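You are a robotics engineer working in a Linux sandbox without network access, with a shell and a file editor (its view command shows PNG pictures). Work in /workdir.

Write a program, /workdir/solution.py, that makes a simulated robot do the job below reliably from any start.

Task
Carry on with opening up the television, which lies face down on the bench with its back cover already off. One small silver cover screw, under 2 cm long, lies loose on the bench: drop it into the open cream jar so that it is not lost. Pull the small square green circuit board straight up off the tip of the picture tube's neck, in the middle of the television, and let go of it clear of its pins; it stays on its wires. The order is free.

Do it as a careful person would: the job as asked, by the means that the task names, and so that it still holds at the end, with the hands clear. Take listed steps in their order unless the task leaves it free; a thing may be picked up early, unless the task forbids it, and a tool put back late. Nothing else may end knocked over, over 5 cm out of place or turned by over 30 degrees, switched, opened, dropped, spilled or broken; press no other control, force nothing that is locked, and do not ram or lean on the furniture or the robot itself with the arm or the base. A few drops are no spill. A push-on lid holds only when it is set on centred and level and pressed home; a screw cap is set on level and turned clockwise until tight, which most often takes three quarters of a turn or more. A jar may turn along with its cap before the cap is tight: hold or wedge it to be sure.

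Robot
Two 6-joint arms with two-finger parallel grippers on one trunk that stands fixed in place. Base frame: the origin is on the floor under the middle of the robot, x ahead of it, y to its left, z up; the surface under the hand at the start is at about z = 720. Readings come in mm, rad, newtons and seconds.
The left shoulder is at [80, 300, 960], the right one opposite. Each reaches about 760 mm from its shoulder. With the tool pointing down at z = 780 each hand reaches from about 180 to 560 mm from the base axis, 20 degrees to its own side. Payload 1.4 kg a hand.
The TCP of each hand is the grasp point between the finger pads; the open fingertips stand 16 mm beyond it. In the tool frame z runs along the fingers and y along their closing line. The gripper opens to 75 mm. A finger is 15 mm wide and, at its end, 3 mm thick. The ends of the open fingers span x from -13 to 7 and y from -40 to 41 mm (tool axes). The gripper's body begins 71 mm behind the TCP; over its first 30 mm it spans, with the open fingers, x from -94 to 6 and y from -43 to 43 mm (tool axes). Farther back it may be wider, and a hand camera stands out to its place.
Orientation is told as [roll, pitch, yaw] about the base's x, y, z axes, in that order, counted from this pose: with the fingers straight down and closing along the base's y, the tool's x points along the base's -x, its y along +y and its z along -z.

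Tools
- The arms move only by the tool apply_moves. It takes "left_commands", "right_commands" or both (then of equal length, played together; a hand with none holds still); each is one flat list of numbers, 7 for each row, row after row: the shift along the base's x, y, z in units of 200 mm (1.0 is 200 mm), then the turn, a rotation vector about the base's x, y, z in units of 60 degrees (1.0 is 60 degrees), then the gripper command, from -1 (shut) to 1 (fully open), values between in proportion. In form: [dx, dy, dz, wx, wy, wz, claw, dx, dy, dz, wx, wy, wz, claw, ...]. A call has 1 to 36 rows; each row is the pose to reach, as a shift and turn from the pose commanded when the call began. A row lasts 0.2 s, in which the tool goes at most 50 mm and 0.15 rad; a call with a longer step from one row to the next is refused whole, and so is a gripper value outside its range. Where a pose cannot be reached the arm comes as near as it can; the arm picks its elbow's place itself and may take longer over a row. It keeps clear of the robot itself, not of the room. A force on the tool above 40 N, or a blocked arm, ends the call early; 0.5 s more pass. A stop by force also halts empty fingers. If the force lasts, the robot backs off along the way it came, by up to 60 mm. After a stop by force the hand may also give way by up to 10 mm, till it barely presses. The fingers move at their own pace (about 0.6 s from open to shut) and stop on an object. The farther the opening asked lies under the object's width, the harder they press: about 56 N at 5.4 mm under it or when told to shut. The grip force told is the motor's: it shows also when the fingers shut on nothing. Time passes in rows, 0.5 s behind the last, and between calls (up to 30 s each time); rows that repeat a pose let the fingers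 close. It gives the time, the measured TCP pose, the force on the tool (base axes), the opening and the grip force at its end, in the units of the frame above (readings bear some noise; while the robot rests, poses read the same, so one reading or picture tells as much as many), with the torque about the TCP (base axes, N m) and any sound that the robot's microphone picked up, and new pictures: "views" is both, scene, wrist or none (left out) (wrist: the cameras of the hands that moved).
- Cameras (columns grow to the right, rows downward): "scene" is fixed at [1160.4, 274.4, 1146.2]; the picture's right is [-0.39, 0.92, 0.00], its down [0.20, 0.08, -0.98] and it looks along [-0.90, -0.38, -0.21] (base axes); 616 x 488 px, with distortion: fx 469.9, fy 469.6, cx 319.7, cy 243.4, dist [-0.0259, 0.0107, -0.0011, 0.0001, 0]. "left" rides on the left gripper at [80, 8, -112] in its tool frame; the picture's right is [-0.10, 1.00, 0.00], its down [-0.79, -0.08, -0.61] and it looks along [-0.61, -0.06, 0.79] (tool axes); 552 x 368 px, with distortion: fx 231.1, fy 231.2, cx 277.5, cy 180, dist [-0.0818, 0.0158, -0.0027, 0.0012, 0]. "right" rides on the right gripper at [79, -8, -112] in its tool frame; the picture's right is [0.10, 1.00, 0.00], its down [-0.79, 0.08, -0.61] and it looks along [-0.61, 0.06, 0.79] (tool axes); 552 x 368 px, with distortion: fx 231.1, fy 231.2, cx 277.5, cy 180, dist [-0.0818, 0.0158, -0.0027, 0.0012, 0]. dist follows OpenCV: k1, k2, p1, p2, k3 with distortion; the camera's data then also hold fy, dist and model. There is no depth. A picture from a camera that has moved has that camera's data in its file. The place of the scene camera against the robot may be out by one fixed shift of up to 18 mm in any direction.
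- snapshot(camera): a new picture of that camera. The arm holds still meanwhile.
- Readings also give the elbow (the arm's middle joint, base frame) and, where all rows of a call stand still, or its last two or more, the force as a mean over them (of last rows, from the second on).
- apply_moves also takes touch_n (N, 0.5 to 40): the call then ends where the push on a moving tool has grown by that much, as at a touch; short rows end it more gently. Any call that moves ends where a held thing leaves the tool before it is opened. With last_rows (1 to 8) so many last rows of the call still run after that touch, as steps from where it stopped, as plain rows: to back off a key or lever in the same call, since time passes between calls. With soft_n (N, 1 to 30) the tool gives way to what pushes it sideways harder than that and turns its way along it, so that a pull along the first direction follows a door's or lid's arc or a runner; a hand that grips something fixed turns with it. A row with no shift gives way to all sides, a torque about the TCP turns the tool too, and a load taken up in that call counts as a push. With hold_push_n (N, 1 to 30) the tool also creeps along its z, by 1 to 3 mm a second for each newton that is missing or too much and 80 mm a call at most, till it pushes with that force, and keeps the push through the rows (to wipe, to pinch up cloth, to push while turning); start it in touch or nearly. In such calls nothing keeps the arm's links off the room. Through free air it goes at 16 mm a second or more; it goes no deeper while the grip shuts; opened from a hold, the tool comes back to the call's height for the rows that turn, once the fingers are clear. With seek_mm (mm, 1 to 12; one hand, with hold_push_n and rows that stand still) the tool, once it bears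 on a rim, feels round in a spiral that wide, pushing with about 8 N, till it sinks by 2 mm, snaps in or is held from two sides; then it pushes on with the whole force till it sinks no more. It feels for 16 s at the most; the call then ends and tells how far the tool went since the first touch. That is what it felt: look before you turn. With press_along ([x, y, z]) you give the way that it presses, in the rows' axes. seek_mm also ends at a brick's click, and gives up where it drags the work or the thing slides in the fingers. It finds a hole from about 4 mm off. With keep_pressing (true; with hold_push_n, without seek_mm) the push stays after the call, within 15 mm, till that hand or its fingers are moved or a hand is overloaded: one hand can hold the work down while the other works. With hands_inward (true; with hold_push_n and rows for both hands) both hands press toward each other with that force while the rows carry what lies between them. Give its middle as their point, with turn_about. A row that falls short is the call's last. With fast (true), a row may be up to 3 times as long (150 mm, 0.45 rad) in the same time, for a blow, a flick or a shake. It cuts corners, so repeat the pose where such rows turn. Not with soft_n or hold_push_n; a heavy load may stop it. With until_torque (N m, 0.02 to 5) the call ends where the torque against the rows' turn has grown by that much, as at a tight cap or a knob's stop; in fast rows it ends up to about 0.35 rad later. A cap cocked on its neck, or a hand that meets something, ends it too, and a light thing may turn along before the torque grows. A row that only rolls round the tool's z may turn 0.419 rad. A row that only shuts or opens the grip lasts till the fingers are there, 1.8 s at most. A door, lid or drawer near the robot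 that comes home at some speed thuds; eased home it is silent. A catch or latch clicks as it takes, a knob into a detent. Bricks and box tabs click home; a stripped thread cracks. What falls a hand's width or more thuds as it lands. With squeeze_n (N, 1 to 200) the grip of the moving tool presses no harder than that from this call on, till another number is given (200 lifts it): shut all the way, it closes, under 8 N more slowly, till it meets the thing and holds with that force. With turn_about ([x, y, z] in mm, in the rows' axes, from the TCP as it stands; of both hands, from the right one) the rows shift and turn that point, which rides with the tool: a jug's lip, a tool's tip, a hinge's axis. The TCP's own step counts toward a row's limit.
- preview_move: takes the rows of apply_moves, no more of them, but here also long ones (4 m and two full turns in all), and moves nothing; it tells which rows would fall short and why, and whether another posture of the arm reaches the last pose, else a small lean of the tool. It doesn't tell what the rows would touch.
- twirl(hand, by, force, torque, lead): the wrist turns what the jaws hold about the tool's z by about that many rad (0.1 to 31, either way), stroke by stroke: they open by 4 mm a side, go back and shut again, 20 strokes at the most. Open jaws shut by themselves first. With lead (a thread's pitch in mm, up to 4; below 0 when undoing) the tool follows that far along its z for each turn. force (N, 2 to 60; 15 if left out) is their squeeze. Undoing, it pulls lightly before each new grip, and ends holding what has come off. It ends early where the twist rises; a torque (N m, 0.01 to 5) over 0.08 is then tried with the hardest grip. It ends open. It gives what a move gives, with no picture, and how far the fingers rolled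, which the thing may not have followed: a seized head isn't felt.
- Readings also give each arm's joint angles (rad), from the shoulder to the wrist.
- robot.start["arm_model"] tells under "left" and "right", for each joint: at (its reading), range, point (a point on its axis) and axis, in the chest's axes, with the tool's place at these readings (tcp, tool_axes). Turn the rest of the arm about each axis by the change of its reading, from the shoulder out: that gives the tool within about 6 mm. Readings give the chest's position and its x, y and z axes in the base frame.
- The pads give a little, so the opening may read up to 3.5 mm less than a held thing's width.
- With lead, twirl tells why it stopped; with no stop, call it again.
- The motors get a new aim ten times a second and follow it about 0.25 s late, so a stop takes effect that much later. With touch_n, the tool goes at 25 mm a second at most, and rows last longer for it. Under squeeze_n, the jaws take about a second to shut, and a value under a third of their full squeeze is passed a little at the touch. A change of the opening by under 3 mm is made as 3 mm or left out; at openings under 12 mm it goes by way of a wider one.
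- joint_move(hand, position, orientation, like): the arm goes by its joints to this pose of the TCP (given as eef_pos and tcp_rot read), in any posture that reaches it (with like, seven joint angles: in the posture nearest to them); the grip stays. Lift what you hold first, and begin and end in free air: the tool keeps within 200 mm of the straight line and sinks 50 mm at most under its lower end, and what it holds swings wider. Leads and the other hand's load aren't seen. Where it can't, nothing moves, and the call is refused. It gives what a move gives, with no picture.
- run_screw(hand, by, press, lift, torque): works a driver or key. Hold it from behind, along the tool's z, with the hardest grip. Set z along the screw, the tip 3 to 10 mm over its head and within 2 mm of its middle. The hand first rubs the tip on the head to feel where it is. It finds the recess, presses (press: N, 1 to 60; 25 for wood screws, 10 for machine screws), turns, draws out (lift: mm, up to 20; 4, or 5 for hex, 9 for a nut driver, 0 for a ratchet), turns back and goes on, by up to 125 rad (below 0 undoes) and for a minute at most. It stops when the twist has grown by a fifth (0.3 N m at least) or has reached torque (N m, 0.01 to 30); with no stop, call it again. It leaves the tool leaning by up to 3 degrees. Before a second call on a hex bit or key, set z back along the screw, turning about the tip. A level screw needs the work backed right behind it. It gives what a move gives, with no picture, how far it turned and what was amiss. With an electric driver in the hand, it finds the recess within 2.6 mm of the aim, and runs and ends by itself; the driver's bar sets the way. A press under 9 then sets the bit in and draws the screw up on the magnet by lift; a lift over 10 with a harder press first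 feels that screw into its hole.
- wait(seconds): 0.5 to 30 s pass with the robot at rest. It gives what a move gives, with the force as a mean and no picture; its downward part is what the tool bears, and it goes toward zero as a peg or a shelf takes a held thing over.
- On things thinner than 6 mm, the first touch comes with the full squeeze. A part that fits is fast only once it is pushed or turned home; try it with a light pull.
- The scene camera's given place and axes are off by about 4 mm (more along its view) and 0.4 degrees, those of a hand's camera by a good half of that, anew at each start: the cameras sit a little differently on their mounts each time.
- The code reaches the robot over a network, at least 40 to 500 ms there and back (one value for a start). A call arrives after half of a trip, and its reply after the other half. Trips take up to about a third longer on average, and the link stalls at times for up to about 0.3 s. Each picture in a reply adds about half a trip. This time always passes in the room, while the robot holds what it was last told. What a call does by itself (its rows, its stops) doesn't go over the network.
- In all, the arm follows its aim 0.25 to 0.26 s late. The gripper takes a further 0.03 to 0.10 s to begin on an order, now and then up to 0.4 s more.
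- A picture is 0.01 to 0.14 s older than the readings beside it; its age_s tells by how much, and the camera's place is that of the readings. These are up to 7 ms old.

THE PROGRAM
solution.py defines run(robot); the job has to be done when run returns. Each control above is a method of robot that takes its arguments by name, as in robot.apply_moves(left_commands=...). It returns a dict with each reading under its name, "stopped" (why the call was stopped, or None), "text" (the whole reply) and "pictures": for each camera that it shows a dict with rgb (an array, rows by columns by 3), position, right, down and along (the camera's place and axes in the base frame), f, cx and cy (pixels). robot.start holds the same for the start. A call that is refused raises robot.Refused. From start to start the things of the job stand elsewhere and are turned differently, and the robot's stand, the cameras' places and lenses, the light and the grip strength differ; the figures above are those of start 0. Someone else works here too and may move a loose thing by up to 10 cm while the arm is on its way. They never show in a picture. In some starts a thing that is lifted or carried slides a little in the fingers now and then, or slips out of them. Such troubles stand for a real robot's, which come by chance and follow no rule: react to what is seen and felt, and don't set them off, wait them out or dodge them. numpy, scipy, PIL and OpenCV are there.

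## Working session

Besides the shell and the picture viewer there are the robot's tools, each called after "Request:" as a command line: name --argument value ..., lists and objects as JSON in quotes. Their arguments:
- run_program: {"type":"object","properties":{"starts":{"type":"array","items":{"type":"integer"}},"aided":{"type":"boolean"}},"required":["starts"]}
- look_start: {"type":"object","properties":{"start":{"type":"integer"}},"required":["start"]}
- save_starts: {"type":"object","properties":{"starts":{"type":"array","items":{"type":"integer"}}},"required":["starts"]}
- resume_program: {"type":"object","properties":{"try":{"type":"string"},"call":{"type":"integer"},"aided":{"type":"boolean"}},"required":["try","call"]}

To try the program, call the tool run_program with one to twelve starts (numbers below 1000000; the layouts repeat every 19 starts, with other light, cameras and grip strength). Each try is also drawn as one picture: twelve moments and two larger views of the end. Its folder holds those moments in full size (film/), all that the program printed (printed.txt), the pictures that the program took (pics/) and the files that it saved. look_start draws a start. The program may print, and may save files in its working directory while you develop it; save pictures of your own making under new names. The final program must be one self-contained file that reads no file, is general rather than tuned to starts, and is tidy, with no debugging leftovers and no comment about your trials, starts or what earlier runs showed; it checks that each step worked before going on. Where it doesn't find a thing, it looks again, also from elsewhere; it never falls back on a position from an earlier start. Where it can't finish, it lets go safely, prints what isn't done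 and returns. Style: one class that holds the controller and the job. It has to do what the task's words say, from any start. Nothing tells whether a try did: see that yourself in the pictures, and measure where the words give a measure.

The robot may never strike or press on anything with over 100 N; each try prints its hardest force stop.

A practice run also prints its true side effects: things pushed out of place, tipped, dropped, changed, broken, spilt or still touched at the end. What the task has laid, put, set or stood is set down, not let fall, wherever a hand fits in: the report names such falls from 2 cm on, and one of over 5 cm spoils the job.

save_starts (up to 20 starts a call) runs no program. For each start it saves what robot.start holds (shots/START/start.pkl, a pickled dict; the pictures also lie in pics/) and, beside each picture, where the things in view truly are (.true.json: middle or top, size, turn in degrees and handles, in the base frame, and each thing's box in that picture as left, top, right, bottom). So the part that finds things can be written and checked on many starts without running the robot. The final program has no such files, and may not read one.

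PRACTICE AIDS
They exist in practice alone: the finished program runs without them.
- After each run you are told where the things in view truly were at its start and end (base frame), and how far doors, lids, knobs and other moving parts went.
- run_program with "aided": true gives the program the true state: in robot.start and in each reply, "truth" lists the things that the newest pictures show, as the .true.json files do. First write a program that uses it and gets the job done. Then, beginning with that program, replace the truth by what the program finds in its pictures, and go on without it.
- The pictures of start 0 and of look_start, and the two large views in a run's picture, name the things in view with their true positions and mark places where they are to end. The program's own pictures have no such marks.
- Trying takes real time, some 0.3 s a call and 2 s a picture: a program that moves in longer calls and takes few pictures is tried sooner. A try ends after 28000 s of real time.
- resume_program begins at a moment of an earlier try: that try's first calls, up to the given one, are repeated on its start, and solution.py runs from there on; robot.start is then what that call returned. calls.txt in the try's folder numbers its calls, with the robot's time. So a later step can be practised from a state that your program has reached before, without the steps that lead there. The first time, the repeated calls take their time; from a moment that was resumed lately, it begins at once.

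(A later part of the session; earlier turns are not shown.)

```bash
cd /workdir; mkdir -p dev; cat > dev/summ.py <<'E'
import json,pickle,glob,numpy as np,cv2
for s in range(19):
    d=pickle.load(open(f'shots/{s}/start.pkl','rb'))
    T={}
    for c in ['scene','left','right']:
        for t in json.load(open(f'shots/{s}/pics/000_{c}.true.json'))['things']:
            T.setdefault(t['name'],t)
            T[t['name']].setdefault('in',[]).append(c[0]+('' if 'box' in t else '-'))
    print('==',s,'L',d['left_eef_pos'],'R',d['right_eef_pos'],'cam',d['pictures']['scene']['position'],d['pictures']['scene']['along'],d['pictures']['scene']['f'], d['pictures']['scene']['rgb'].shape, d['pictures']['left']['f'])
    for n,t in T.items():
        print('   ',n,t.get('centre',t.get('top')),t.get('size'),t.get('yaw'),t.get('tilt'),t.get('foot_top_z'),t['in'])
E
python3 dev/summ.py
```

```text
== 0 L [397.3, 302.3, 885.6] R [394.8, -301.1, 884.7] cam [1160.4  274.4 1146.2] [-0.8982 -0.3842 -0.2135] 469.9 (488, 616, 3) 231.1
    cover screw [615.0, 49.0, 728.0] [8.0, 8.0, 17.0] -45.0 1 [720.0, 737.0] ['s', 'l', 'r-']
    screw jar [477.0, 151.0, 724.0] [58.0, 58.0] -130.0 None None ['s-', 'l-', 'r-']
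    tube neck board [542.0, -340.0, 987.0] [64.0, 60.0, 15.0] -104.0 0 [980.0, 994.0] ['s', 'l-', 'r-']
    tube television [561.0, -345.0, 878.0] [486.0, 460.0, 316.0] -104.0 0 [720.0, 1036.0] ['s', 'l', 'r']
    cream plastic jar [477.0, 151.0, 761.0] [84.0, 84.0, 83.0] -130.0 0 [720.0, 803.0] ['s', 'l', 'r']
    cross-head screwdriver [264.0, -249.0, 733.0] [261.0, 29.0, 29.0] 69.0 1 [715.0, 750.0] ['s-', 'l-', 'r']
    neck board wires [621.0, -370.0, 979.0] None None None None ['s', 'l-', 'r-']
    jar lid [636.0, 212.0, 727.0] [72.0, 71.0, 15.0] -135.0 0 [720.0, 735.0] ['s', 'l', 'r']
    blue mains tester [735.0, 77.0, 727.0] [142.0, 16.0, 15.0] -132.0 41 [716.0, 738.0] ['s', 'l-', 'r']
    terminal circuit board [52.0, -548.0, 731.0] [88.0, 94.0, 22.0] -41.0 0 [720.0, 742.0] ['s', 'l-', 'r-']
== 1 L [396.7, 303.1, 884.7] R [306.2, -299.4, 884.1] cam [1174.2  231.5 1158.4] [-0.9345 -0.2864 -0.2113] 495.7 (488, 616, 3) 231.1
    cover screw [544.0, 120.0, 728.0] [8.0, 8.0, 17.0] -45.0 1 [720.0, 737.0] ['s', 'l', 'r-']
    screw jar [433.0, 261.0, 724.0] [58.0, 58.0] -36.0 None None ['s-', 'l-', 'r-']
    tube neck board [471.0, -270.0, 987.0] [64.0, 60.0, 15.0] -104.0 0 [980.0, 994.0] ['s', 'l-', 'r-']
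    cream plastic jar [433.0, 261.0, 761.0] [84.0, 84.0, 83.0] -36.0 0 [720.0, 803.0] ['s', 'l', 'r-']
    tube television [491.0, -274.0, 878.0] [486.0, 460.0, 316.0] -104.0 0 [720.0, 1036.0] ['s', 'l', 'r']
    cross-head screwdriver [193.0, -178.0, 733.0] [261.0, 29.0, 29.0] 69.0 1 [715.0, 750.0] ['s-', 'l-', 'r']
    jar lid [566.0, 283.0, 727.0] [72.0, 71.0, 15.0] -135.0 0 [720.0, 735.0] ['s', 'l', 'r']
    neck board wires [551.0, -299.0, 979.0] None None None None ['s', 'l-', 'r-']
    glue tube [151.0, -510.0, 734.0] [38.0, 23.0, 142.0] -70.0 79 [709.0, 758.0] ['s-', 'l-', 'r']
    red battery [215.0, -542.0, 725.0] [44.0, 10.0, 10.0] 28.0 15 [719.0, 731.0] ['s-', 'l-', 'r']
    insulating tape roll [268.0, -599.0, 729.0] [43.0, 42.0, 18.0] -135.0 0 [720.0, 738.0] ['s-', 'l-', 'r']
    blue mains tester [664.0, 148.0, 727.0] [142.0, 16.0, 15.0] -132.0 41 [716.0, 738.0] ['s', 'l', 'r']
    paper tape roll [203.0, -609.0, 726.0] [83.0, 81.0, 13.0] -115.0 0 [720.0, 733.0] ['s-', 'l-', 'r']
== 2 L [398.6, 300.8, 884.8] R [396.8, -302.5, 884.1] cam [ 823.7 -609.1 1406.7] [-0.489   0.7084 -0.5089] 653.0 (488, 616, 3) 231.1
    cover screw [650.0, 156.0, 728.0] [8.0, 8.0, 17.0] -45.0 1 [720.0, 737.0] ['s', 'l-', 'r-']
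    tube neck board [577.0, -234.0, 987.0] [64.0, 60.0, 15.0] -104.0 0 [980.0, 994.0] ['s', 'l-', 'r-']
    cream plastic jar [452.0, 230.0, 761.0] [84.0, 84.0, 83.0] -129.0 0 [720.0, 803.0] ['s', 'l', 'r']
    cross-head screwdriver [299.0, -143.0, 733.0] [261.0, 29.0, 29.0] 69.0 1 [715.0, 750.0] ['s', 'l', 'r']
    tube television [597.0, -239.0, 878.0] [486.0, 460.0, 316.0] -104.0 0 [720.0, 1036.0] ['s', 'l', 'r']
    lighter spark wheel [218.0, -294.0, 725.0] None None None None ['s', 'l-', 'r-']
    amber lighter [210.0, -331.0, 725.0] [80.0, 23.0, 11.0] 71.0 0 [720.0, 731.0] ['s', 'l-', 'r-']
    glue tube [257.0, -475.0, 734.0] [38.0, 23.0, 142.0] -70.0 79 [709.0, 758.0] ['s-', 'l-', 'r']
    red battery [321.0, -507.0, 725.0] [44.0, 10.0, 10.0] 28.0 15 [719.0, 731.0] ['s-', 'l-', 'r']
    neck board wires [657.0, -264.0, 979.0] None None None None ['s', 'l-', 'r-']
    insulating tape roll [374.0, -564.0, 729.0] [43.0, 42.0, 18.0] -135.0 0 [720.0, 738.0] ['s-', 'l-', 'r']
    jar lid [672.0, 318.0, 727.0] [72.0, 71.0, 15.0] -135.0 0 [720.0, 735.0] ['s', 'l', 'r']
    paper tape roll [309.0, -574.0, 726.0] [83.0, 81.0, 13.0] -115.0 0 [720.0, 733.0] ['s-', 'l-', 'r']
    blue mains tester [770.0, 183.0, 727.0] [142.0, 16.0, 15.0] -132.0 41 [716.0, 738.0] ['s', 'l', 'r']
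    knitted rag [442.0, -724.0, 736.0] None None None None ['s-', 'l-', 'r']
== 3 L [397.3, 300.6, 885.4] R [396.9, -302.8, 884.5] cam [1226.   295.7 1174. ] [-0.8942 -0.3793 -0.2378] 486.4 (488, 616, 3) 231.1
    cover screw [650.0, 85.0, 728.0] [8.0, 8.0, 17.0] -45.0 1 [720.0, 737.0] ['s', 'l-', 'r-']
    screw jar [517.0, 217.0, 724.0] [58.0, 58.0] 76.0 None None ['s-', 'l-', 'r-']
    tube neck board [577.0, -305.0, 987.0] [64.0, 60.0, 15.0] -104.0 0 [980.0, 994.0] ['s', 'l-', 'r-']
    cross-head screwdriver [299.0, -213.0, 733.0] [261.0, 29.0, 29.0] 69.0 1 [715.0, 750.0] ['s-', 'l-', 'r']
    cream plastic jar [517.0, 217.0, 761.0] [84.0, 84.0, 83.0] 76.0 0 [720.0, 803.0] ['s', 'l', 'r']
    tube television [597.0, -310.0, 878.0] [486.0, 460.0, 316.0] -104.0 0 [720.0, 1036.0] ['s', 'l', 'r']
    neck board wires [657.0, -335.0, 979.0] None None None None ['s', 'l-', 'r-']
    glue tube [257.0, -546.0, 734.0] [38.0, 23.0, 142.0] -70.0 79 [709.0, 758.0] ['s-', 'l-', 'r']
    jar lid [672.0, 247.0, 727.0] [72.0, 71.0, 15.0] -135.0 0 [720.0, 735.0] ['s', 'l', 'r']
    red battery [321.0, -577.0, 725.0] [44.0, 10.0, 10.0] 28.0 15 [719.0, 731.0] ['s-', 'l-', 'r']
    insulating tape roll [374.0, -635.0, 729.0] [43.0, 42.0, 18.0] -135.0 0 [720.0, 738.0] ['s-', 'l-', 'r']
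    paper tape roll [309.0, -644.0, 726.0] [83.0, 81.0, 13.0] -115.0 0 [720.0, 733.0] ['s-', 'l-', 'r']
    broken circuit board [170.0, -597.0, 736.0] [114.0, 109.0, 18.0] 37.0 4 [721.0, 750.0] ['s', 'l-', 'r-']
    terminal circuit board [87.0, -512.0, 731.0] [88.0, 94.0, 22.0] -41.0 0 [720.0, 742.0] ['s', 'l-', 'r-']
== 4 L [398.3, 300.8, 886.5] R [398.7, -298.2, 884.4] cam [1229.9  217.4 1152.1] [-0.9268 -0.3067 -0.2166] 468.1 (488, 616, 3) 231.1
    cover screw [650.0, 85.0, 728.0] [8.0, 8.0, 17.0] -45.0 1 [720.0, 737.0] ['s', 'l-', 'r-']
    screw jar [507.0, 180.0, 724.0] [58.0, 58.0] -114.0 None None ['s-', 'l-', 'r-']
    tube neck board [577.0, -305.0, 987.0] [64.0, 60.0, 15.0] -104.0 0 [980.0, 994.0] ['s', 'l-', 'r-']
    cross-head screwdriver [299.0, -213.0, 733.0] [261.0, 29.0, 29.0] 69.0 1 [715.0, 750.0] ['s-', 'l-', 'r']
    cream plastic jar [507.0, 180.0, 761.0] [84.0, 84.0, 83.0] -114.0 0 [720.0, 803.0] ['s', 'l', 'r']
    tube television [597.0, -310.0, 878.0] [486.0, 460.0, 316.0] -104.0 0 [720.0, 1036.0] ['s', 'l', 'r']
    neck board wires [657.0, -335.0, 979.0] None None None None ['s', 'l-', 'r-']
    jar lid [672.0, 247.0, 727.0] [72.0, 71.0, 15.0] -135.0 0 [720.0, 735.0] ['s', 'l', 'r']
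    glue tube [257.0, -546.0, 734.0] [38.0, 23.0, 142.0] -70.0 79 [709.0, 758.0] ['s-', 'l-', 'r']
    red battery [321.0, -577.0, 725.0] [44.0, 10.0, 10.0] 28.0 15 [719.0, 731.0] ['s-', 'l-', 'r']
    insulating tape roll [374.0, -635.0, 729.0] [43.0, 42.0, 18.0] -135.0 0 [720.0, 738.0] ['s-', 'l-', 'r']
    terminal circuit board [87.0, -512.0, 731.0] [88.0, 94.0, 22.0] -41.0 0 [720.0, 742.0] ['s', 'l-', 'r-']
== 5 L [396.6, 299.6, 886.3] R [397.5, -297.6, 884.2] cam [ 244.2  382.1 1682.8] [ 0.2838 -0.5761 -0.7665] 463.8 (488, 616, 3) 231.1
    screw jar [451.0, 123.0, 724.0] [58.0, 58.0] -17.0 None None ['s-', 'l-', 'r-']
    tube neck board [577.0, -305.0, 987.0] [64.0, 60.0, 15.0] -104.0 0 [980.0, 994.0] ['s', 'l-', 'r-']
    cross-head screwdriver [299.0, -213.0, 733.0] [261.0, 29.0, 29.0] 69.0 1 [715.0, 750.0] ['s', 'l-', 'r']
    tube television [597.0, -310.0, 878.0] [486.0, 460.0, 316.0] -104.0 0 [720.0, 1036.0] ['s', 'l', 'r']
    cream plastic jar [451.0, 123.0, 761.0] [84.0, 84.0, 83.0] -17.0 0 [720.0, 803.0] ['s', 'l', 'r']
    amber lighter [210.0, -402.0, 725.0] [80.0, 23.0, 11.0] 71.0 0 [720.0, 731.0] ['s', 'l-', 'r-']
    neck board wires [657.0, -335.0, 979.0] None None None None ['s', 'l-', 'r-']
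    charger circuit board [224.0, -516.0, 730.0] [67.0, 31.0, 21.0] -160.0 0 [720.0, 741.0] ['s', 'l-', 'r-']
    jar lid [672.0, 247.0, 727.0] [72.0, 71.0, 15.0] -135.0 0 [720.0, 735.0] ['s', 'l', 'r']
    glue tube [257.0, -546.0, 734.0] [38.0, 23.0, 142.0] -70.0 79 [709.0, 758.0] ['s', 'l-', 'r']
    red battery [321.0, -577.0, 725.0] [44.0, 10.0, 10.0] 28.0 15 [719.0, 731.0] ['s', 'l-', 'r-']
    glue tube cap [200.0, -567.0, 745.0] [14.0, 12.0, 32.0] -70.0 79 [737.0, 754.0] ['s', 'l-', 'r-']
    long circuit board [209.0, -568.0, 731.0] [198.0, 38.0, 14.0] 168.0 4 [718.0, 744.0] ['s', 'l-', 'r-']
    insulating tape roll [374.0, -635.0, 729.0] [43.0, 42.0, 18.0] -135.0 0 [720.0, 738.0] ['s', 'l-', 'r-']
    paper tape roll [309.0, -644.0, 726.0] [83.0, 81.0, 13.0] -115.0 0 [720.0, 733.0] ['s', 'l-', 'r-']
    hot-melt glue stick [186.0, -588.0, 725.0] [248.0, 11.0, 11.0] 108.0 3 [720.0, 731.0] ['s', 'l-', 'r-']
== 6 L [397.3, 299.9, 885.0] R [397.5, -297.7, 884.3] cam [1034.6 -184.2 1562.2] [-0.7298  0.0599 -0.681 ] 558.3 (488, 616, 3) 231.1
    cover screw [615.0, 49.0, 728.0] [8.0, 8.0, 17.0] -45.0 1 [720.0, 737.0] ['s', 'l-', 'r']
    screw jar [449.0, 136.0, 724.0] [58.0, 58.0] 122.0 None None ['s-', 'l-', 'r-']
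    tube neck board [542.0, -340.0, 987.0] [64.0, 60.0, 15.0] -104.0 0 [980.0, 994.0] ['s', 'l-', 'r-']
    tube television [561.0, -345.0, 878.0] [486.0, 460.0, 316.0] -104.0 0 [720.0, 1036.0] ['s', 'l', 'r']
    cream plastic jar [449.0, 136.0, 761.0] [84.0, 84.0, 83.0] 122.0 0 [720.0, 803.0] ['s', 'l', 'r']
    cross-head screwdriver [264.0, -249.0, 733.0] [261.0, 29.0, 29.0] 69.0 1 [715.0, 750.0] ['s', 'l-', 'r']
    neck board wires [621.0, -370.0, 979.0] None None None None ['s', 'l-', 'r-']
    jar lid [636.0, 212.0, 727.0] [72.0, 71.0, 15.0] -135.0 0 [720.0, 735.0] ['s', 'l', 'r']
    amber lighter [174.0, -437.0, 725.0] [80.0, 23.0, 11.0] 71.0 0 [720.0, 731.0] ['s', 'l-', 'r-']
    charger circuit board [188.0, -552.0, 730.0] [67.0, 31.0, 21.0] -160.0 0 [720.0, 741.0] ['s', 'l-', 'r-']
    glue tube [222.0, -581.0, 734.0] [38.0, 23.0, 142.0] -70.0 79 [709.0, 758.0] ['s', 'l-', 'r-']
    red battery [286.0, -613.0, 725.0] [44.0, 10.0, 10.0] 28.0 15 [719.0, 731.0] ['s', 'l-', 'r-']
    glue tube cap [165.0, -602.0, 745.0] [14.0, 12.0, 32.0] -70.0 79 [737.0, 754.0] ['s', 'l-', 'r-']
    insulating tape roll [339.0, -670.0, 729.0] [43.0, 42.0, 18.0] -135.0 0 [720.0, 738.0] ['s', 'l-', 'r-']
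    long circuit board [174.0, -604.0, 731.0] [198.0, 38.0, 14.0] 168.0 4 [718.0, 744.0] ['s', 'l-', 'r-']
    paper tape roll [274.0, -680.0, 726.0] [83.0, 81.0, 13.0] -115.0 0 [720.0, 733.0] ['s', 'l-', 'r-']
== 7 L [393.6, 302.9, 891.5] R [305.6, -302.6, 884.4] cam [ 991.1 -298.1 1521.7] [-0.7216  0.303  -0.6225] 653.0 (488, 616, 3) 231.1
    cover screw [580.0, 156.0, 728.0] [8.0, 8.0, 17.0] -45.0 1 [720.0, 737.0] ['s', 'l-', 'r-']
    tube neck board [507.0, -234.0, 987.0] [64.0, 60.0, 15.0] -104.0 0 [980.0, 994.0] ['s', 'l-', 'r-']
    cream plastic jar [423.0, 255.0, 761.0] [84.0, 84.0, 83.0] -107.0 0 [720.0, 803.0] ['s', 'l', 'r']
    cross-head screwdriver [229.0, -143.0, 733.0] [261.0, 29.0, 29.0] 69.0 1 [715.0, 750.0] ['s', 'l-', 'r']
    amber lighter [139.0, -331.0, 725.0] [80.0, 23.0, 11.0] 71.0 0 [720.0, 731.0] ['s', 'l-', 'r-']
    tube television [526.0, -239.0, 878.0] [486.0, 460.0, 316.0] -104.0 0 [720.0, 1036.0] ['s', 'l', 'r']
    charger circuit board [153.0, -446.0, 730.0] [67.0, 31.0, 21.0] -160.0 0 [720.0, 741.0] ['s', 'l-', 'r-']
    glue tube [186.0, -475.0, 734.0] [38.0, 23.0, 142.0] -70.0 79 [709.0, 758.0] ['s', 'l-', 'r']
    jar lid [601.0, 318.0, 727.0] [72.0, 71.0, 15.0] -135.0 0 [720.0, 735.0] ['s', 'l', 'r']
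    red battery [250.0, -507.0, 725.0] [44.0, 10.0, 10.0] 28.0 15 [719.0, 731.0] ['s', 'l-', 'r']
    glue tube cap [130.0, -496.0, 745.0] [14.0, 12.0, 32.0] -70.0 79 [737.0, 754.0] ['s', 'l-', 'r-']
    neck board wires [586.0, -264.0, 979.0] None None None None ['s', 'l-', 'r-']
    long circuit board [139.0, -498.0, 731.0] [198.0, 38.0, 14.0] 168.0 4 [718.0, 744.0] ['s', 'l-', 'r']
    insulating tape roll [303.0, -564.0, 729.0] [43.0, 42.0, 18.0] -135.0 0 [720.0, 738.0] ['s-', 'l-', 'r']
    paper tape roll [239.0, -574.0, 726.0] [83.0, 81.0, 13.0] -115.0 0 [720.0, 733.0] ['s-', 'l-', 'r']
    hot-melt glue stick [116.0, -517.0, 725.0] [248.0, 11.0, 11.0] 108.0 3 [720.0, 731.0] ['s', 'l-', 'r-']
== 8 L [398.5, 297.6, 885.6] R [396.6, -300.8, 884.8] cam [ 877.1 -465.3 1588.8] [-0.5242  0.4446 -0.7263] 633.3 (488, 616, 3) 231.1
    cover screw [650.0, 85.0, 728.0] [8.0, 8.0, 17.0] -45.0 1 [720.0, 737.0] ['s', 'l-', 'r-']
    screw jar [462.0, 111.0, 724.0] [58.0, 58.0] 19.0 None None ['s-', 'l-', 'r-']
    tube neck board [577.0, -305.0, 987.0] [64.0, 60.0, 15.0] -104.0 0 [980.0, 994.0] ['s', 'l-', 'r-']
    cross-head screwdriver [299.0, -213.0, 733.0] [261.0, 29.0, 29.0] 69.0 1 [715.0, 750.0] ['s', 'l-', 'r']
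    tube television [597.0, -310.0, 878.0] [486.0, 460.0, 316.0] -104.0 0 [720.0, 1036.0] ['s', 'l', 'r']
    cream plastic jar [462.0, 111.0, 761.0] [84.0, 84.0, 83.0] 19.0 0 [720.0, 803.0] ['s', 'l', 'r']
    amber lighter [210.0, -402.0, 725.0] [80.0, 23.0, 11.0] 71.0 0 [720.0, 731.0] ['s', 'l-', 'r-']
    neck board wires [657.0, -335.0, 979.0] None None None None ['s', 'l-', 'r-']
    charger circuit board [224.0, -516.0, 730.0] [67.0, 31.0, 21.0] -160.0 0 [720.0, 741.0] ['s', 'l-', 'r-']
    jar lid [672.0, 247.0, 727.0] [72.0, 71.0, 15.0] -135.0 0 [720.0, 735.0] ['s', 'l', 'r']
    glue tube [257.0, -546.0, 734.0] [38.0, 23.0, 142.0] -70.0 79 [709.0, 758.0] ['s', 'l-', 'r']
    red battery [321.0, -577.0, 725.0] [44.0, 10.0, 10.0] 28.0 15 [719.0, 731.0] ['s', 'l-', 'r']
    insulating tape roll [374.0, -635.0, 729.0] [43.0, 42.0, 18.0] -135.0 0 [720.0, 738.0] ['s-', 'l-', 'r']
    hot-melt glue stick [186.0, -588.0, 725.0] [248.0, 11.0, 11.0] 108.0 3 [720.0, 731.0] ['s', 'l-', 'r-']
    terminal circuit board [87.0, -512.0, 731.0] [88.0, 94.0, 22.0] -41.0 0 [720.0, 742.0] ['s', 'l-', 'r-']
== 9 L [397.5, 297.4, 884.8] R [309.0, -300.4, 884.8] cam [1236.6  105.5 1154.4] [-0.9644 -0.1743 -0.1988] 499.2 (488, 616, 3) 231.1
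    cover screw [580.0, 85.0, 728.0] [8.0, 8.0, 17.0] -45.0 1 [720.0, 737.0] ['s', 'l-', 'r-']
    screw jar [472.0, 223.0, 724.0] [58.0, 58.0] 82.0 None None ['s-', 'l-', 'r-']
    tube neck board [507.0, -305.0, 987.0] [64.0, 60.0, 15.0] -104.0 0 [980.0, 994.0] ['s', 'l-', 'r-']
    cream plastic jar [472.0, 223.0, 761.0] [84.0, 84.0, 83.0] 82.0 0 [720.0, 803.0] ['s', 'l', 'r']
    cross-head screwdriver [229.0, -213.0, 733.0] [261.0, 29.0, 29.0] 69.0 1 [715.0, 750.0] ['s-', 'l-', 'r']
    tube television [526.0, -310.0, 878.0] [486.0, 460.0, 316.0] -104.0 0 [720.0, 1036.0] ['s', 'l', 'r']
    jar lid [601.0, 247.0, 727.0] [72.0, 71.0, 15.0] -135.0 0 [720.0, 735.0] ['s', 'l', 'r']
    neck board wires [586.0, -335.0, 979.0] None None None None ['s', 'l-', 'r-']
    glue tube [186.0, -546.0, 734.0] [38.0, 23.0, 142.0] -70.0 79 [709.0, 758.0] ['s-', 'l-', 'r']
    red battery [250.0, -577.0, 725.0] [44.0, 10.0, 10.0] 28.0 15 [719.0, 731.0] ['s-', 'l-', 'r']
    insulating tape roll [303.0, -635.0, 729.0] [43.0, 42.0, 18.0] -135.0 0 [720.0, 738.0] ['s-', 'l-', 'r']
    blue mains tester [700.0, 113.0, 727.0] [142.0, 16.0, 15.0] -132.0 41 [716.0, 738.0] ['s', 'l', 'r']
== 10 L [397.5, 299.8, 884.4] R [396.2, -296.8, 884.0] cam [1199.   185.9 1159. ] [-0.9313 -0.2886 -0.2221] 471.7 (488, 616, 3) 231.1
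    cover screw [615.0, 49.0, 728.0] [8.0, 8.0, 17.0] -45.0 1 [720.0, 737.0] ['s', 'l-', 'r']
    screw jar [415.0, 88.0, 724.0] [58.0, 58.0] -131.0 None None ['s-', 'l-', 'r-']
    tube neck board [542.0, -340.0, 987.0] [64.0, 60.0, 15.0] -104.0 0 [980.0, 994.0] ['s', 'l-', 'r-']
    tube television [561.0, -345.0, 878.0] [486.0, 460.0, 316.0] -104.0 0 [720.0, 1036.0] ['s', 'l', 'r']
    cross-head screwdriver [264.0, -249.0, 733.0] [261.0, 29.0, 29.0] 69.0 1 [715.0, 750.0] ['s-', 'l-', 'r']
    cream plastic jar [415.0, 88.0, 761.0] [84.0, 84.0, 83.0] -131.0 0 [720.0, 803.0] ['s', 'l', 'r']
    neck board wires [621.0, -370.0, 979.0] None None None None ['s', 'l-', 'r-']
    jar lid [636.0, 212.0, 727.0] [72.0, 71.0, 15.0] -135.0 0 [720.0, 735.0] ['s', 'l', 'r']
    blue mains tester [735.0, 77.0, 727.0] [142.0, 16.0, 15.0] -132.0 41 [716.0, 738.0] ['s', 'l', 'r']
== 11 L [393.8, 301.5, 890.7] R [397.6, -297.5, 884.5] cam [ 772.8  456.1 1638.3] [-0.4077 -0.5251 -0.747 ] 439.7 (488, 616, 3) 231.1
    tube neck board [542.0, -270.0, 987.0] [64.0, 60.0, 15.0] -104.0 0 [980.0, 994.0] ['s', 'l-', 'r-']
    tube television [561.0, -274.0, 878.0] [486.0, 460.0, 316.0] -104.0 0 [720.0, 1036.0] ['s', 'l', 'r']
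    cream plastic jar [507.0, 235.0, 761.0] [84.0, 84.0, 83.0] 8.0 0 [720.0, 803.0] ['s', 'l', 'r']
    cross-head screwdriver [264.0, -178.0, 733.0] [261.0, 29.0, 29.0] 69.0 1 [715.0, 750.0] ['s', 'l-', 'r']
    neck board wires [621.0, -299.0, 979.0] None None None None ['s', 'l-', 'r-']
    amber lighter [174.0, -366.0, 725.0] [80.0, 23.0, 11.0] 71.0 0 [720.0, 731.0] ['s', 'l-', 'r-']
    jar lid [636.0, 283.0, 727.0] [72.0, 71.0, 15.0] -135.0 0 [720.0, 735.0] ['s', 'l', 'r']
    charger circuit board [188.0, -481.0, 730.0] [67.0, 31.0, 21.0] -160.0 0 [720.0, 741.0] ['s', 'l-', 'r-']
    glue tube [222.0, -510.0, 734.0] [38.0, 23.0, 142.0] -70.0 79 [709.0, 758.0] ['s', 'l-', 'r-']
    insulating tape roll [339.0, -599.0, 729.0] [43.0, 42.0, 18.0] -135.0 0 [720.0, 738.0] ['s-', 'l-', 'r']
    glue tube cap [165.0, -531.0, 745.0] [14.0, 12.0, 32.0] -70.0 79 [737.0, 754.0] ['s', 'l-', 'r-']
    long circuit board [174.0, -533.0, 731.0] [198.0, 38.0, 14.0] 168.0 4 [718.0, 744.0] ['s', 'l-', 'r-']
    paper tape roll [274.0, -609.0, 726.0] [83.0, 81.0, 13.0] -115.0 0 [720.0, 733.0] ['s', 'l-', 'r-']
    hot-melt glue stick [151.0, -552.0, 725.0] [248.0, 11.0, 11.0] 108.0 3 [720.0, 731.0] ['s', 'l-', 'r-']
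    broken circuit board [135.0, -562.0, 736.0] [114.0, 109.0, 18.0] 37.0 4 [721.0, 750.0] ['s', 'l-', 'r-']
    blue mains tester [735.0, 148.0, 727.0] [142.0, 16.0, 15.0] -132.0 41 [716.0, 738.0] ['s', 'l', 'r']
== 12 L [396.8, 301.0, 885.6] R [396.9, -297.2, 884.2] cam [ 958.7 -294.7 1610. ] [-0.6522  0.1941 -0.7328] 639.9 (488, 616, 3) 231.1
    cover screw [615.0, 49.0, 728.0] [8.0, 8.0, 17.0] -45.0 1 [720.0, 737.0] ['s', 'l', 'r']
    screw jar [407.0, 93.0, 724.0] [58.0, 58.0] -77.0 None None ['s-', 'l-', 'r-']
    tube neck board [542.0, -340.0, 987.0] [64.0, 60.0, 15.0] -104.0 0 [980.0, 994.0] ['s', 'l-', 'r-']
    tube television [561.0, -345.0, 878.0] [486.0, 460.0, 316.0] -104.0 0 [720.0, 1036.0] ['s', 'l', 'r']
    cross-head screwdriver [264.0, -249.0, 733.0] [261.0, 29.0, 29.0] 69.0 1 [715.0, 750.0] ['s', 'l-', 'r']
    cream plastic jar [407.0, 93.0, 761.0] [84.0, 84.0, 83.0] -77.0 0 [720.0, 803.0] ['s', 'l', 'r']
    neck board wires [621.0, -370.0, 979.0] None None None None ['s', 'l-', 'r-']
    jar lid [636.0, 212.0, 727.0] [72.0, 71.0, 15.0] -135.0 0 [720.0, 735.0] ['s', 'l', 'r']
    amber lighter [174.0, -437.0, 725.0] [80.0, 23.0, 11.0] 71.0 0 [720.0, 731.0] ['s', 'l-', 'r-']
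    charger circuit board [188.0, -552.0, 730.0] [67.0, 31.0, 21.0] -160.0 0 [720.0, 741.0] ['s', 'l-', 'r-']
    glue tube [222.0, -581.0, 734.0] [38.0, 23.0, 142.0] -70.0 79 [709.0, 758.0] ['s', 'l-', 'r-']
    red battery [286.0, -613.0, 725.0] [44.0, 10.0, 10.0] 28.0 15 [719.0, 731.0] ['s', 'l-', 'r-']
    glue tube cap [165.0, -602.0, 745.0] [14.0, 12.0, 32.0] -70.0 79 [737.0, 754.0] ['s', 'l-', 'r-']
    long circuit board [174.0, -604.0, 731.0] [198.0, 38.0, 14.0] 168.0 4 [718.0, 744.0] ['s', 'l-', 'r-']
    hot-melt glue stick [151.0, -623.0, 725.0] [248.0, 11.0, 11.0] 108.0 3 [720.0, 731.0] ['s', 'l-', 'r-']
    blue mains tester [735.0, 77.0, 727.0] [142.0, 16.0, 15.0] -132.0 41 [716.0, 738.0] ['s', 'l-', 'r']
== 13 L [398.8, 297.9, 885.2] R [308.1, -302.6, 885.0] cam [1158.4  389.4 1170. ] [-0.8741 -0.4269 -0.2317] 494.7 (488, 616, 3) 231.1
    cover screw [580.0, 156.0, 728.0] [8.0, 8.0, 17.0] -45.0 1 [720.0, 737.0] ['s', 'l-', 'r-']
    screw jar [455.0, 288.0, 724.0] [58.0, 58.0] -79.0 None None ['s-', 'l-', 'r-']
    tube neck board [507.0, -234.0, 987.0] [64.0, 60.0, 15.0] -104.0 0 [980.0, 994.0] ['s', 'l-', 'r-']
    cream plastic jar [455.0, 288.0, 761.0] [84.0, 84.0, 83.0] -79.0 0 [720.0, 803.0] ['s', 'l', 'r']
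    cross-head screwdriver [229.0, -143.0, 733.0] [261.0, 29.0, 29.0] 69.0 1 [715.0, 750.0] ['s-', 'l-', 'r']
    tube television [526.0, -239.0, 878.0] [486.0, 460.0, 316.0] -104.0 0 [720.0, 1036.0] ['s', 'l', 'r']
    jar lid [601.0, 318.0, 727.0] [72.0, 71.0, 15.0] -135.0 0 [720.0, 735.0] ['s', 'l', 'r']
    glue tube [186.0, -475.0, 734.0] [38.0, 23.0, 142.0] -70.0 79 [709.0, 758.0] ['s-', 'l-', 'r']
    red battery [250.0, -507.0, 725.0] [44.0, 10.0, 10.0] 28.0 15 [719.0, 731.0] ['s-', 'l-', 'r']
    neck board wires [586.0, -264.0, 979.0] None None None None ['s', 'l-', 'r-']
    long circuit board [139.0, -498.0, 731.0] [198.0, 38.0, 14.0] 168.0 4 [718.0, 744.0] ['s-', 'l-', 'r']
    insulating tape roll [303.0, -564.0, 729.0] [43.0, 42.0, 18.0] -135.0 0 [720.0, 738.0] ['s-', 'l-', 'r']
    paper tape roll [239.0, -574.0, 726.0] [83.0, 81.0, 13.0] -115.0 0 [720.0, 733.0] ['s-', 'l-', 'r']
    terminal circuit board [17.0, -442.0, 731.0] [88.0, 94.0, 22.0] -41.0 0 [720.0, 742.0] ['s', 'l-', 'r-']
    blue mains tester [700.0, 183.0, 727.0] [142.0, 16.0, 15.0] -132.0 41 [716.0, 738.0] ['s', 'l', 'r']
== 14 L [394.4, 303.0, 887.4] R [306.5, -300.6, 884.6] cam [1062.8  409.4 1182.4] [-0.8068 -0.5359 -0.2489] 497.0 (488, 616, 3) 231.1
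    cover screw [580.0, 14.0, 728.0] [8.0, 8.0, 17.0] -45.0 1 [720.0, 737.0] ['s', 'l', 'r-']
    screw jar [450.0, 141.0, 724.0] [58.0, 58.0] -134.0 None None ['s-', 'l-', 'r-']
    tube neck board [507.0, -376.0, 987.0] [64.0, 60.0, 15.0] -104.0 0 [980.0, 994.0] ['s', 'l-', 'r-']
    cross-head screwdriver [229.0, -284.0, 733.0] [261.0, 29.0, 29.0] 69.0 1 [715.0, 750.0] ['s-', 'l-', 'r']
    cream plastic jar [450.0, 141.0, 761.0] [84.0, 84.0, 83.0] -134.0 0 [720.0, 803.0] ['s', 'l', 'r']
    tube television [526.0, -381.0, 878.0] [486.0, 460.0, 316.0] -104.0 0 [720.0, 1036.0] ['s', 'l', 'r']
    jar lid [601.0, 177.0, 727.0] [72.0, 71.0, 15.0] -135.0 0 [720.0, 735.0] ['s', 'l', 'r']
    neck board wires [586.0, -405.0, 979.0] None None None None ['s', 'l-', 'r-']
    long circuit board [139.0, -639.0, 731.0] [198.0, 38.0, 14.0] 168.0 4 [718.0, 744.0] ['s', 'l-', 'r-']
    terminal circuit board [17.0, -583.0, 731.0] [88.0, 94.0, 22.0] -41.0 0 [720.0, 742.0] ['s', 'l-', 'r-']
    blue mains tester [700.0, 42.0, 727.0] [142.0, 16.0, 15.0] -132.0 41 [716.0, 738.0] ['s', 'l', 'r-']
    hot-melt glue stick [116.0, -658.0, 725.0] [248.0, 11.0, 11.0] 108.0 3 [720.0, 731.0] ['s', 'l-', 'r-']
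    broken circuit board [99.0, -668.0, 736.0] [114.0, 109.0, 18.0] 37.0 4 [721.0, 750.0] ['s', 'l-', 'r-']
== 15 L [393.2, 302.8, 887.2] R [307.9, -297.6, 884.5] cam [ 955.9 -327.  1584.3] [-0.6541  0.3429 -0.6742] 642.0 (488, 616, 3) 231.1
    cover screw [580.0, 156.0, 728.0] [8.0, 8.0, 17.0] -45.0 1 [720.0, 737.0] ['s', 'l-', 'r-']
    screw jar [481.0, 277.0, 724.0] [58.0, 58.0] 36.0 None None ['s-', 'l-', 'r-']
    tube neck board [507.0, -234.0, 987.0] [64.0, 60.0, 15.0] -104.0 0 [980.0, 994.0] ['s', 'l-', 'r-']
    cream plastic jar [481.0, 277.0, 761.0] [84.0, 84.0, 83.0] 36.0 0 [720.0, 803.0] ['s', 'l', 'r']
    cross-head screwdriver [229.0, -143.0, 733.0] [261.0, 29.0, 29.0] 69.0 1 [715.0, 750.0] ['s', 'l-', 'r']
    tube television [526.0, -239.0, 878.0] [486.0, 460.0, 316.0] -104.0 0 [720.0, 1036.0] ['s', 'l', 'r']
    charger circuit board [153.0, -446.0, 730.0] [67.0, 31.0, 21.0] -160.0 0 [720.0, 741.0] ['s', 'l-', 'r-']
    jar lid [601.0, 318.0, 727.0] [72.0, 71.0, 15.0] -135.0 0 [720.0, 735.0] ['s', 'l', 'r']
    glue tube [186.0, -475.0, 734.0] [38.0, 23.0, 142.0] -70.0 79 [709.0, 758.0] ['s', 'l-', 'r']
    red battery [250.0, -507.0, 725.0] [44.0, 10.0, 10.0] 28.0 15 [719.0, 731.0] ['s', 'l-', 'r']
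    neck board wires [586.0, -264.0, 979.0] None None None None ['s', 'l-', 'r-']
    glue tube cap [130.0, -496.0, 745.0] [14.0, 12.0, 32.0] -70.0 79 [737.0, 754.0] ['s', 'l-', 'r-']
    long circuit board [139.0, -498.0, 731.0] [198.0, 38.0, 14.0] 168.0 4 [718.0, 744.0] ['s', 'l-', 'r-']
    insulating tape roll [303.0, -564.0, 729.0] [43.0, 42.0, 18.0] -135.0 0 [720.0, 738.0] ['s-', 'l-', 'r']
    paper tape roll [239.0, -574.0, 726.0] [83.0, 81.0, 13.0] -115.0 0 [720.0, 733.0] ['s-', 'l-', 'r']
    hot-melt glue stick [116.0, -517.0, 725.0] [248.0, 11.0, 11.0] 108.0 3 [720.0, 731.0] ['s', 'l-', 'r-']
== 16 L [397.4, 297.1, 886.8] R [397.8, -300.5, 885.5] cam [ 799.1 -651.7 1465.6] [-0.4387  0.6724 -0.5961] 653.0 (488, 616, 3) 231.1
    cover screw [650.0, 85.0, 728.0] [8.0, 8.0, 17.0] -45.0 1 [720.0, 737.0] ['s', 'l-', 'r-']
    screw jar [449.0, 141.0, 724.0] [58.0, 58.0] 24.0 None None ['s-', 'l-', 'r-']
    tube neck board [577.0, -305.0, 987.0] [64.0, 60.0, 15.0] -104.0 0 [980.0, 994.0] ['s', 'l-', 'r-']
    cross-head screwdriver [299.0, -213.0, 733.0] [261.0, 29.0, 29.0] 69.0 1 [715.0, 750.0] ['s', 'l-', 'r']
    cream plastic jar [449.0, 141.0, 761.0] [84.0, 84.0, 83.0] 24.0 0 [720.0, 803.0] ['s', 'l', 'r']
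    tube television [597.0, -310.0, 878.0] [486.0, 460.0, 316.0] -104.0 0 [720.0, 1036.0] ['s', 'l', 'r']
    lighter spark wheel [218.0, -365.0, 725.0] None None None None ['s', 'l-', 'r-']
    amber lighter [210.0, -402.0, 725.0] [80.0, 23.0, 11.0] 71.0 0 [720.0, 731.0] ['s', 'l-', 'r-']
    neck board wires [657.0, -335.0, 979.0] None None None None ['s', 'l-', 'r-']
    jar lid [672.0, 247.0, 727.0] [72.0, 71.0, 15.0] -135.0 0 [720.0, 735.0] ['s', 'l', 'r']
    glue tube [257.0, -546.0, 734.0] [38.0, 23.0, 142.0] -70.0 79 [709.0, 758.0] ['s-', 'l-', 'r']
    red battery [321.0, -577.0, 725.0] [44.0, 10.0, 10.0] 28.0 15 [719.0, 731.0] ['s-', 'l-', 'r']
    insulating tape roll [374.0, -635.0, 729.0] [43.0, 42.0, 18.0] -135.0 0 [720.0, 738.0] ['s-', 'l-', 'r']
== 17 L [395.5, 300.7, 887.3] R [396.5, -300.5, 885.3] cam [ 672.9 -479.9 1658.2] [-0.2887  0.5163 -0.8063] 573.3 (488, 616, 3) 231.1
    tube neck board [577.0, -234.0, 987.0] [64.0, 60.0, 15.0] -104.0 0 [980.0, 994.0] ['s', 'l-', 'r-']
    cream plastic jar [484.0, 236.0, 761.0] [84.0, 84.0, 83.0] -29.0 0 [720.0, 803.0] ['s', 'l', 'r-']
    cross-head screwdriver [299.0, -143.0, 733.0] [261.0, 29.0, 29.0] 69.0 1 [715.0, 750.0] ['s', 'l-', 'r']
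    tube television [597.0, -239.0, 878.0] [486.0, 460.0, 316.0] -104.0 0 [720.0, 1036.0] ['s', 'l', 'r']
    amber lighter [210.0, -331.0, 725.0] [80.0, 23.0, 11.0] 71.0 0 [720.0, 731.0] ['s', 'l-', 'r-']
    charger circuit board [224.0, -446.0, 730.0] [67.0, 31.0, 21.0] -160.0 0 [720.0, 741.0] ['s', 'l-', 'r-']
    glue tube [257.0, -475.0, 734.0] [38.0, 23.0, 142.0] -70.0 79 [709.0, 758.0] ['s', 'l-', 'r']
    red battery [321.0, -507.0, 725.0] [44.0, 10.0, 10.0] 28.0 15 [719.0, 731.0] ['s-', 'l-', 'r']
    neck board wires [657.0, -264.0, 979.0] None None None None ['s', 'l-', 'r-']
    insulating tape roll [374.0, -564.0, 729.0] [43.0, 42.0, 18.0] -135.0 0 [720.0, 738.0] ['s-', 'l-', 'r']
    glue tube cap [200.0, -496.0, 745.0] [14.0, 12.0, 32.0] -70.0 79 [737.0, 754.0] ['s', 'l-', 'r-']
    long circuit board [209.0, -498.0, 731.0] [198.0, 38.0, 14.0] 168.0 4 [718.0, 744.0] ['s', 'l-', 'r-']
    jar lid [672.0, 318.0, 727.0] [72.0, 71.0, 15.0] -135.0 0 [720.0, 735.0] ['s', 'l', 'r']
    paper tape roll [309.0, -574.0, 726.0] [83.0, 81.0, 13.0] -115.0 0 [720.0, 733.0] ['s-', 'l-', 'r']
    hot-melt glue stick [186.0, -517.0, 725.0] [248.0, 11.0, 11.0] 108.0 3 [720.0, 731.0] ['s', 'l-', 'r-']
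    broken circuit board [170.0, -527.0, 736.0] [114.0, 109.0, 18.0] 37.0 4 [721.0, 750.0] ['s', 'l-', 'r-']
== 18 L [393.4, 298.8, 892.4] R [303.5, -302.4, 884.3] cam [ 939.6 -461.1 1462. ] [-0.674   0.4956 -0.5479] 653.0 (488, 616, 3) 231.1
    cover screw [580.0, 156.0, 728.0] [8.0, 8.0, 17.0] -45.0 1 [720.0, 737.0] ['s', 'l-', 'r-']
    tube neck board [507.0, -234.0, 987.0] [64.0, 60.0, 15.0] -104.0 0 [980.0, 994.0] ['s', 'l-', 'r-']
    cream plastic jar [434.0, 266.0, 761.0] [84.0, 84.0, 83.0] -39.0 0 [720.0, 803.0] ['s', 'l', 'r']
    cross-head screwdriver [229.0, -143.0, 733.0] [261.0, 29.0, 29.0] 69.0 1 [715.0, 750.0] ['s', 'l-', 'r']
    amber lighter [139.0, -331.0, 725.0] [80.0, 23.0, 11.0] 71.0 0 [720.0, 731.0] ['s', 'l-', 'r-']
    tube television [526.0, -239.0, 878.0] [486.0, 460.0, 316.0] -104.0 0 [720.0, 1036.0] ['s', 'l', 'r']
    charger circuit board [153.0, -446.0, 730.0] [67.0, 31.0, 21.0] -160.0 0 [720.0, 741.0] ['s', 'l-', 'r-']
    glue tube [186.0, -475.0, 734.0] [38.0, 23.0, 142.0] -70.0 79 [709.0, 758.0] ['s', 'l-', 'r']
    jar lid [601.0, 318.0, 727.0] [72.0, 71.0, 15.0] -135.0 0 [720.0, 735.0] ['s', 'l', 'r']
    red battery [250.0, -507.0, 725.0] [44.0, 10.0, 10.0] 28.0 15 [719.0, 731.0] ['s-', 'l-', 'r']
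    neck board wires [586.0, -264.0, 979.0] None None None None ['s', 'l-', 'r-']
    long circuit board [139.0, -498.0, 731.0] [198.0, 38.0, 14.0] 168.0 4 [718.0, 744.0] ['s-', 'l-', 'r']
    insulating tape roll [303.0, -564.0, 729.0] [43.0, 42.0, 18.0] -135.0 0 [720.0, 738.0] ['s-', 'l-', 'r']
    paper tape roll [239.0, -574.0, 726.0] [83.0, 81.0, 13.0] -115.0 0 [720.0, 733.0] ['s-', 'l-', 'r']
    hot-melt glue stick [116.0, -517.0, 725.0] [248.0, 11.0, 11.0] 108.0 3 [720.0, 731.0] ['s', 'l-', 'r-']
    terminal circuit board [17.0, -442.0, 731.0] [88.0, 94.0, 22.0] -41.0 0 [720.0, 742.0] ['s', 'l-', 'r-']
```

```bash
cd /workdir; cat > dev/mont.py <<'E'
import pickle,numpy as np,cv2
for k,g in enumerate([range(0,6),range(6,12),range(12,18)]):
    ims=[]
    for s in g:
        d=pickle.load(open(f'shots/{s}/start.pkl','rb'))
        im=d['pictures']['scene']['rgb'][:,:,::-1].copy()
        im=cv2.resize(im,(616,488))
        cv2.putText(im,str(s),(10,30),0,1,(0,255,255),2)
        ims.append(im)
    cv2.imwrite(f'dev/m{k}.png',np.vstack([np.hstack(ims[:3]),np.hstack(ims[3:])]))
E
python3 dev/mont.py
```

```text
(no output)
```

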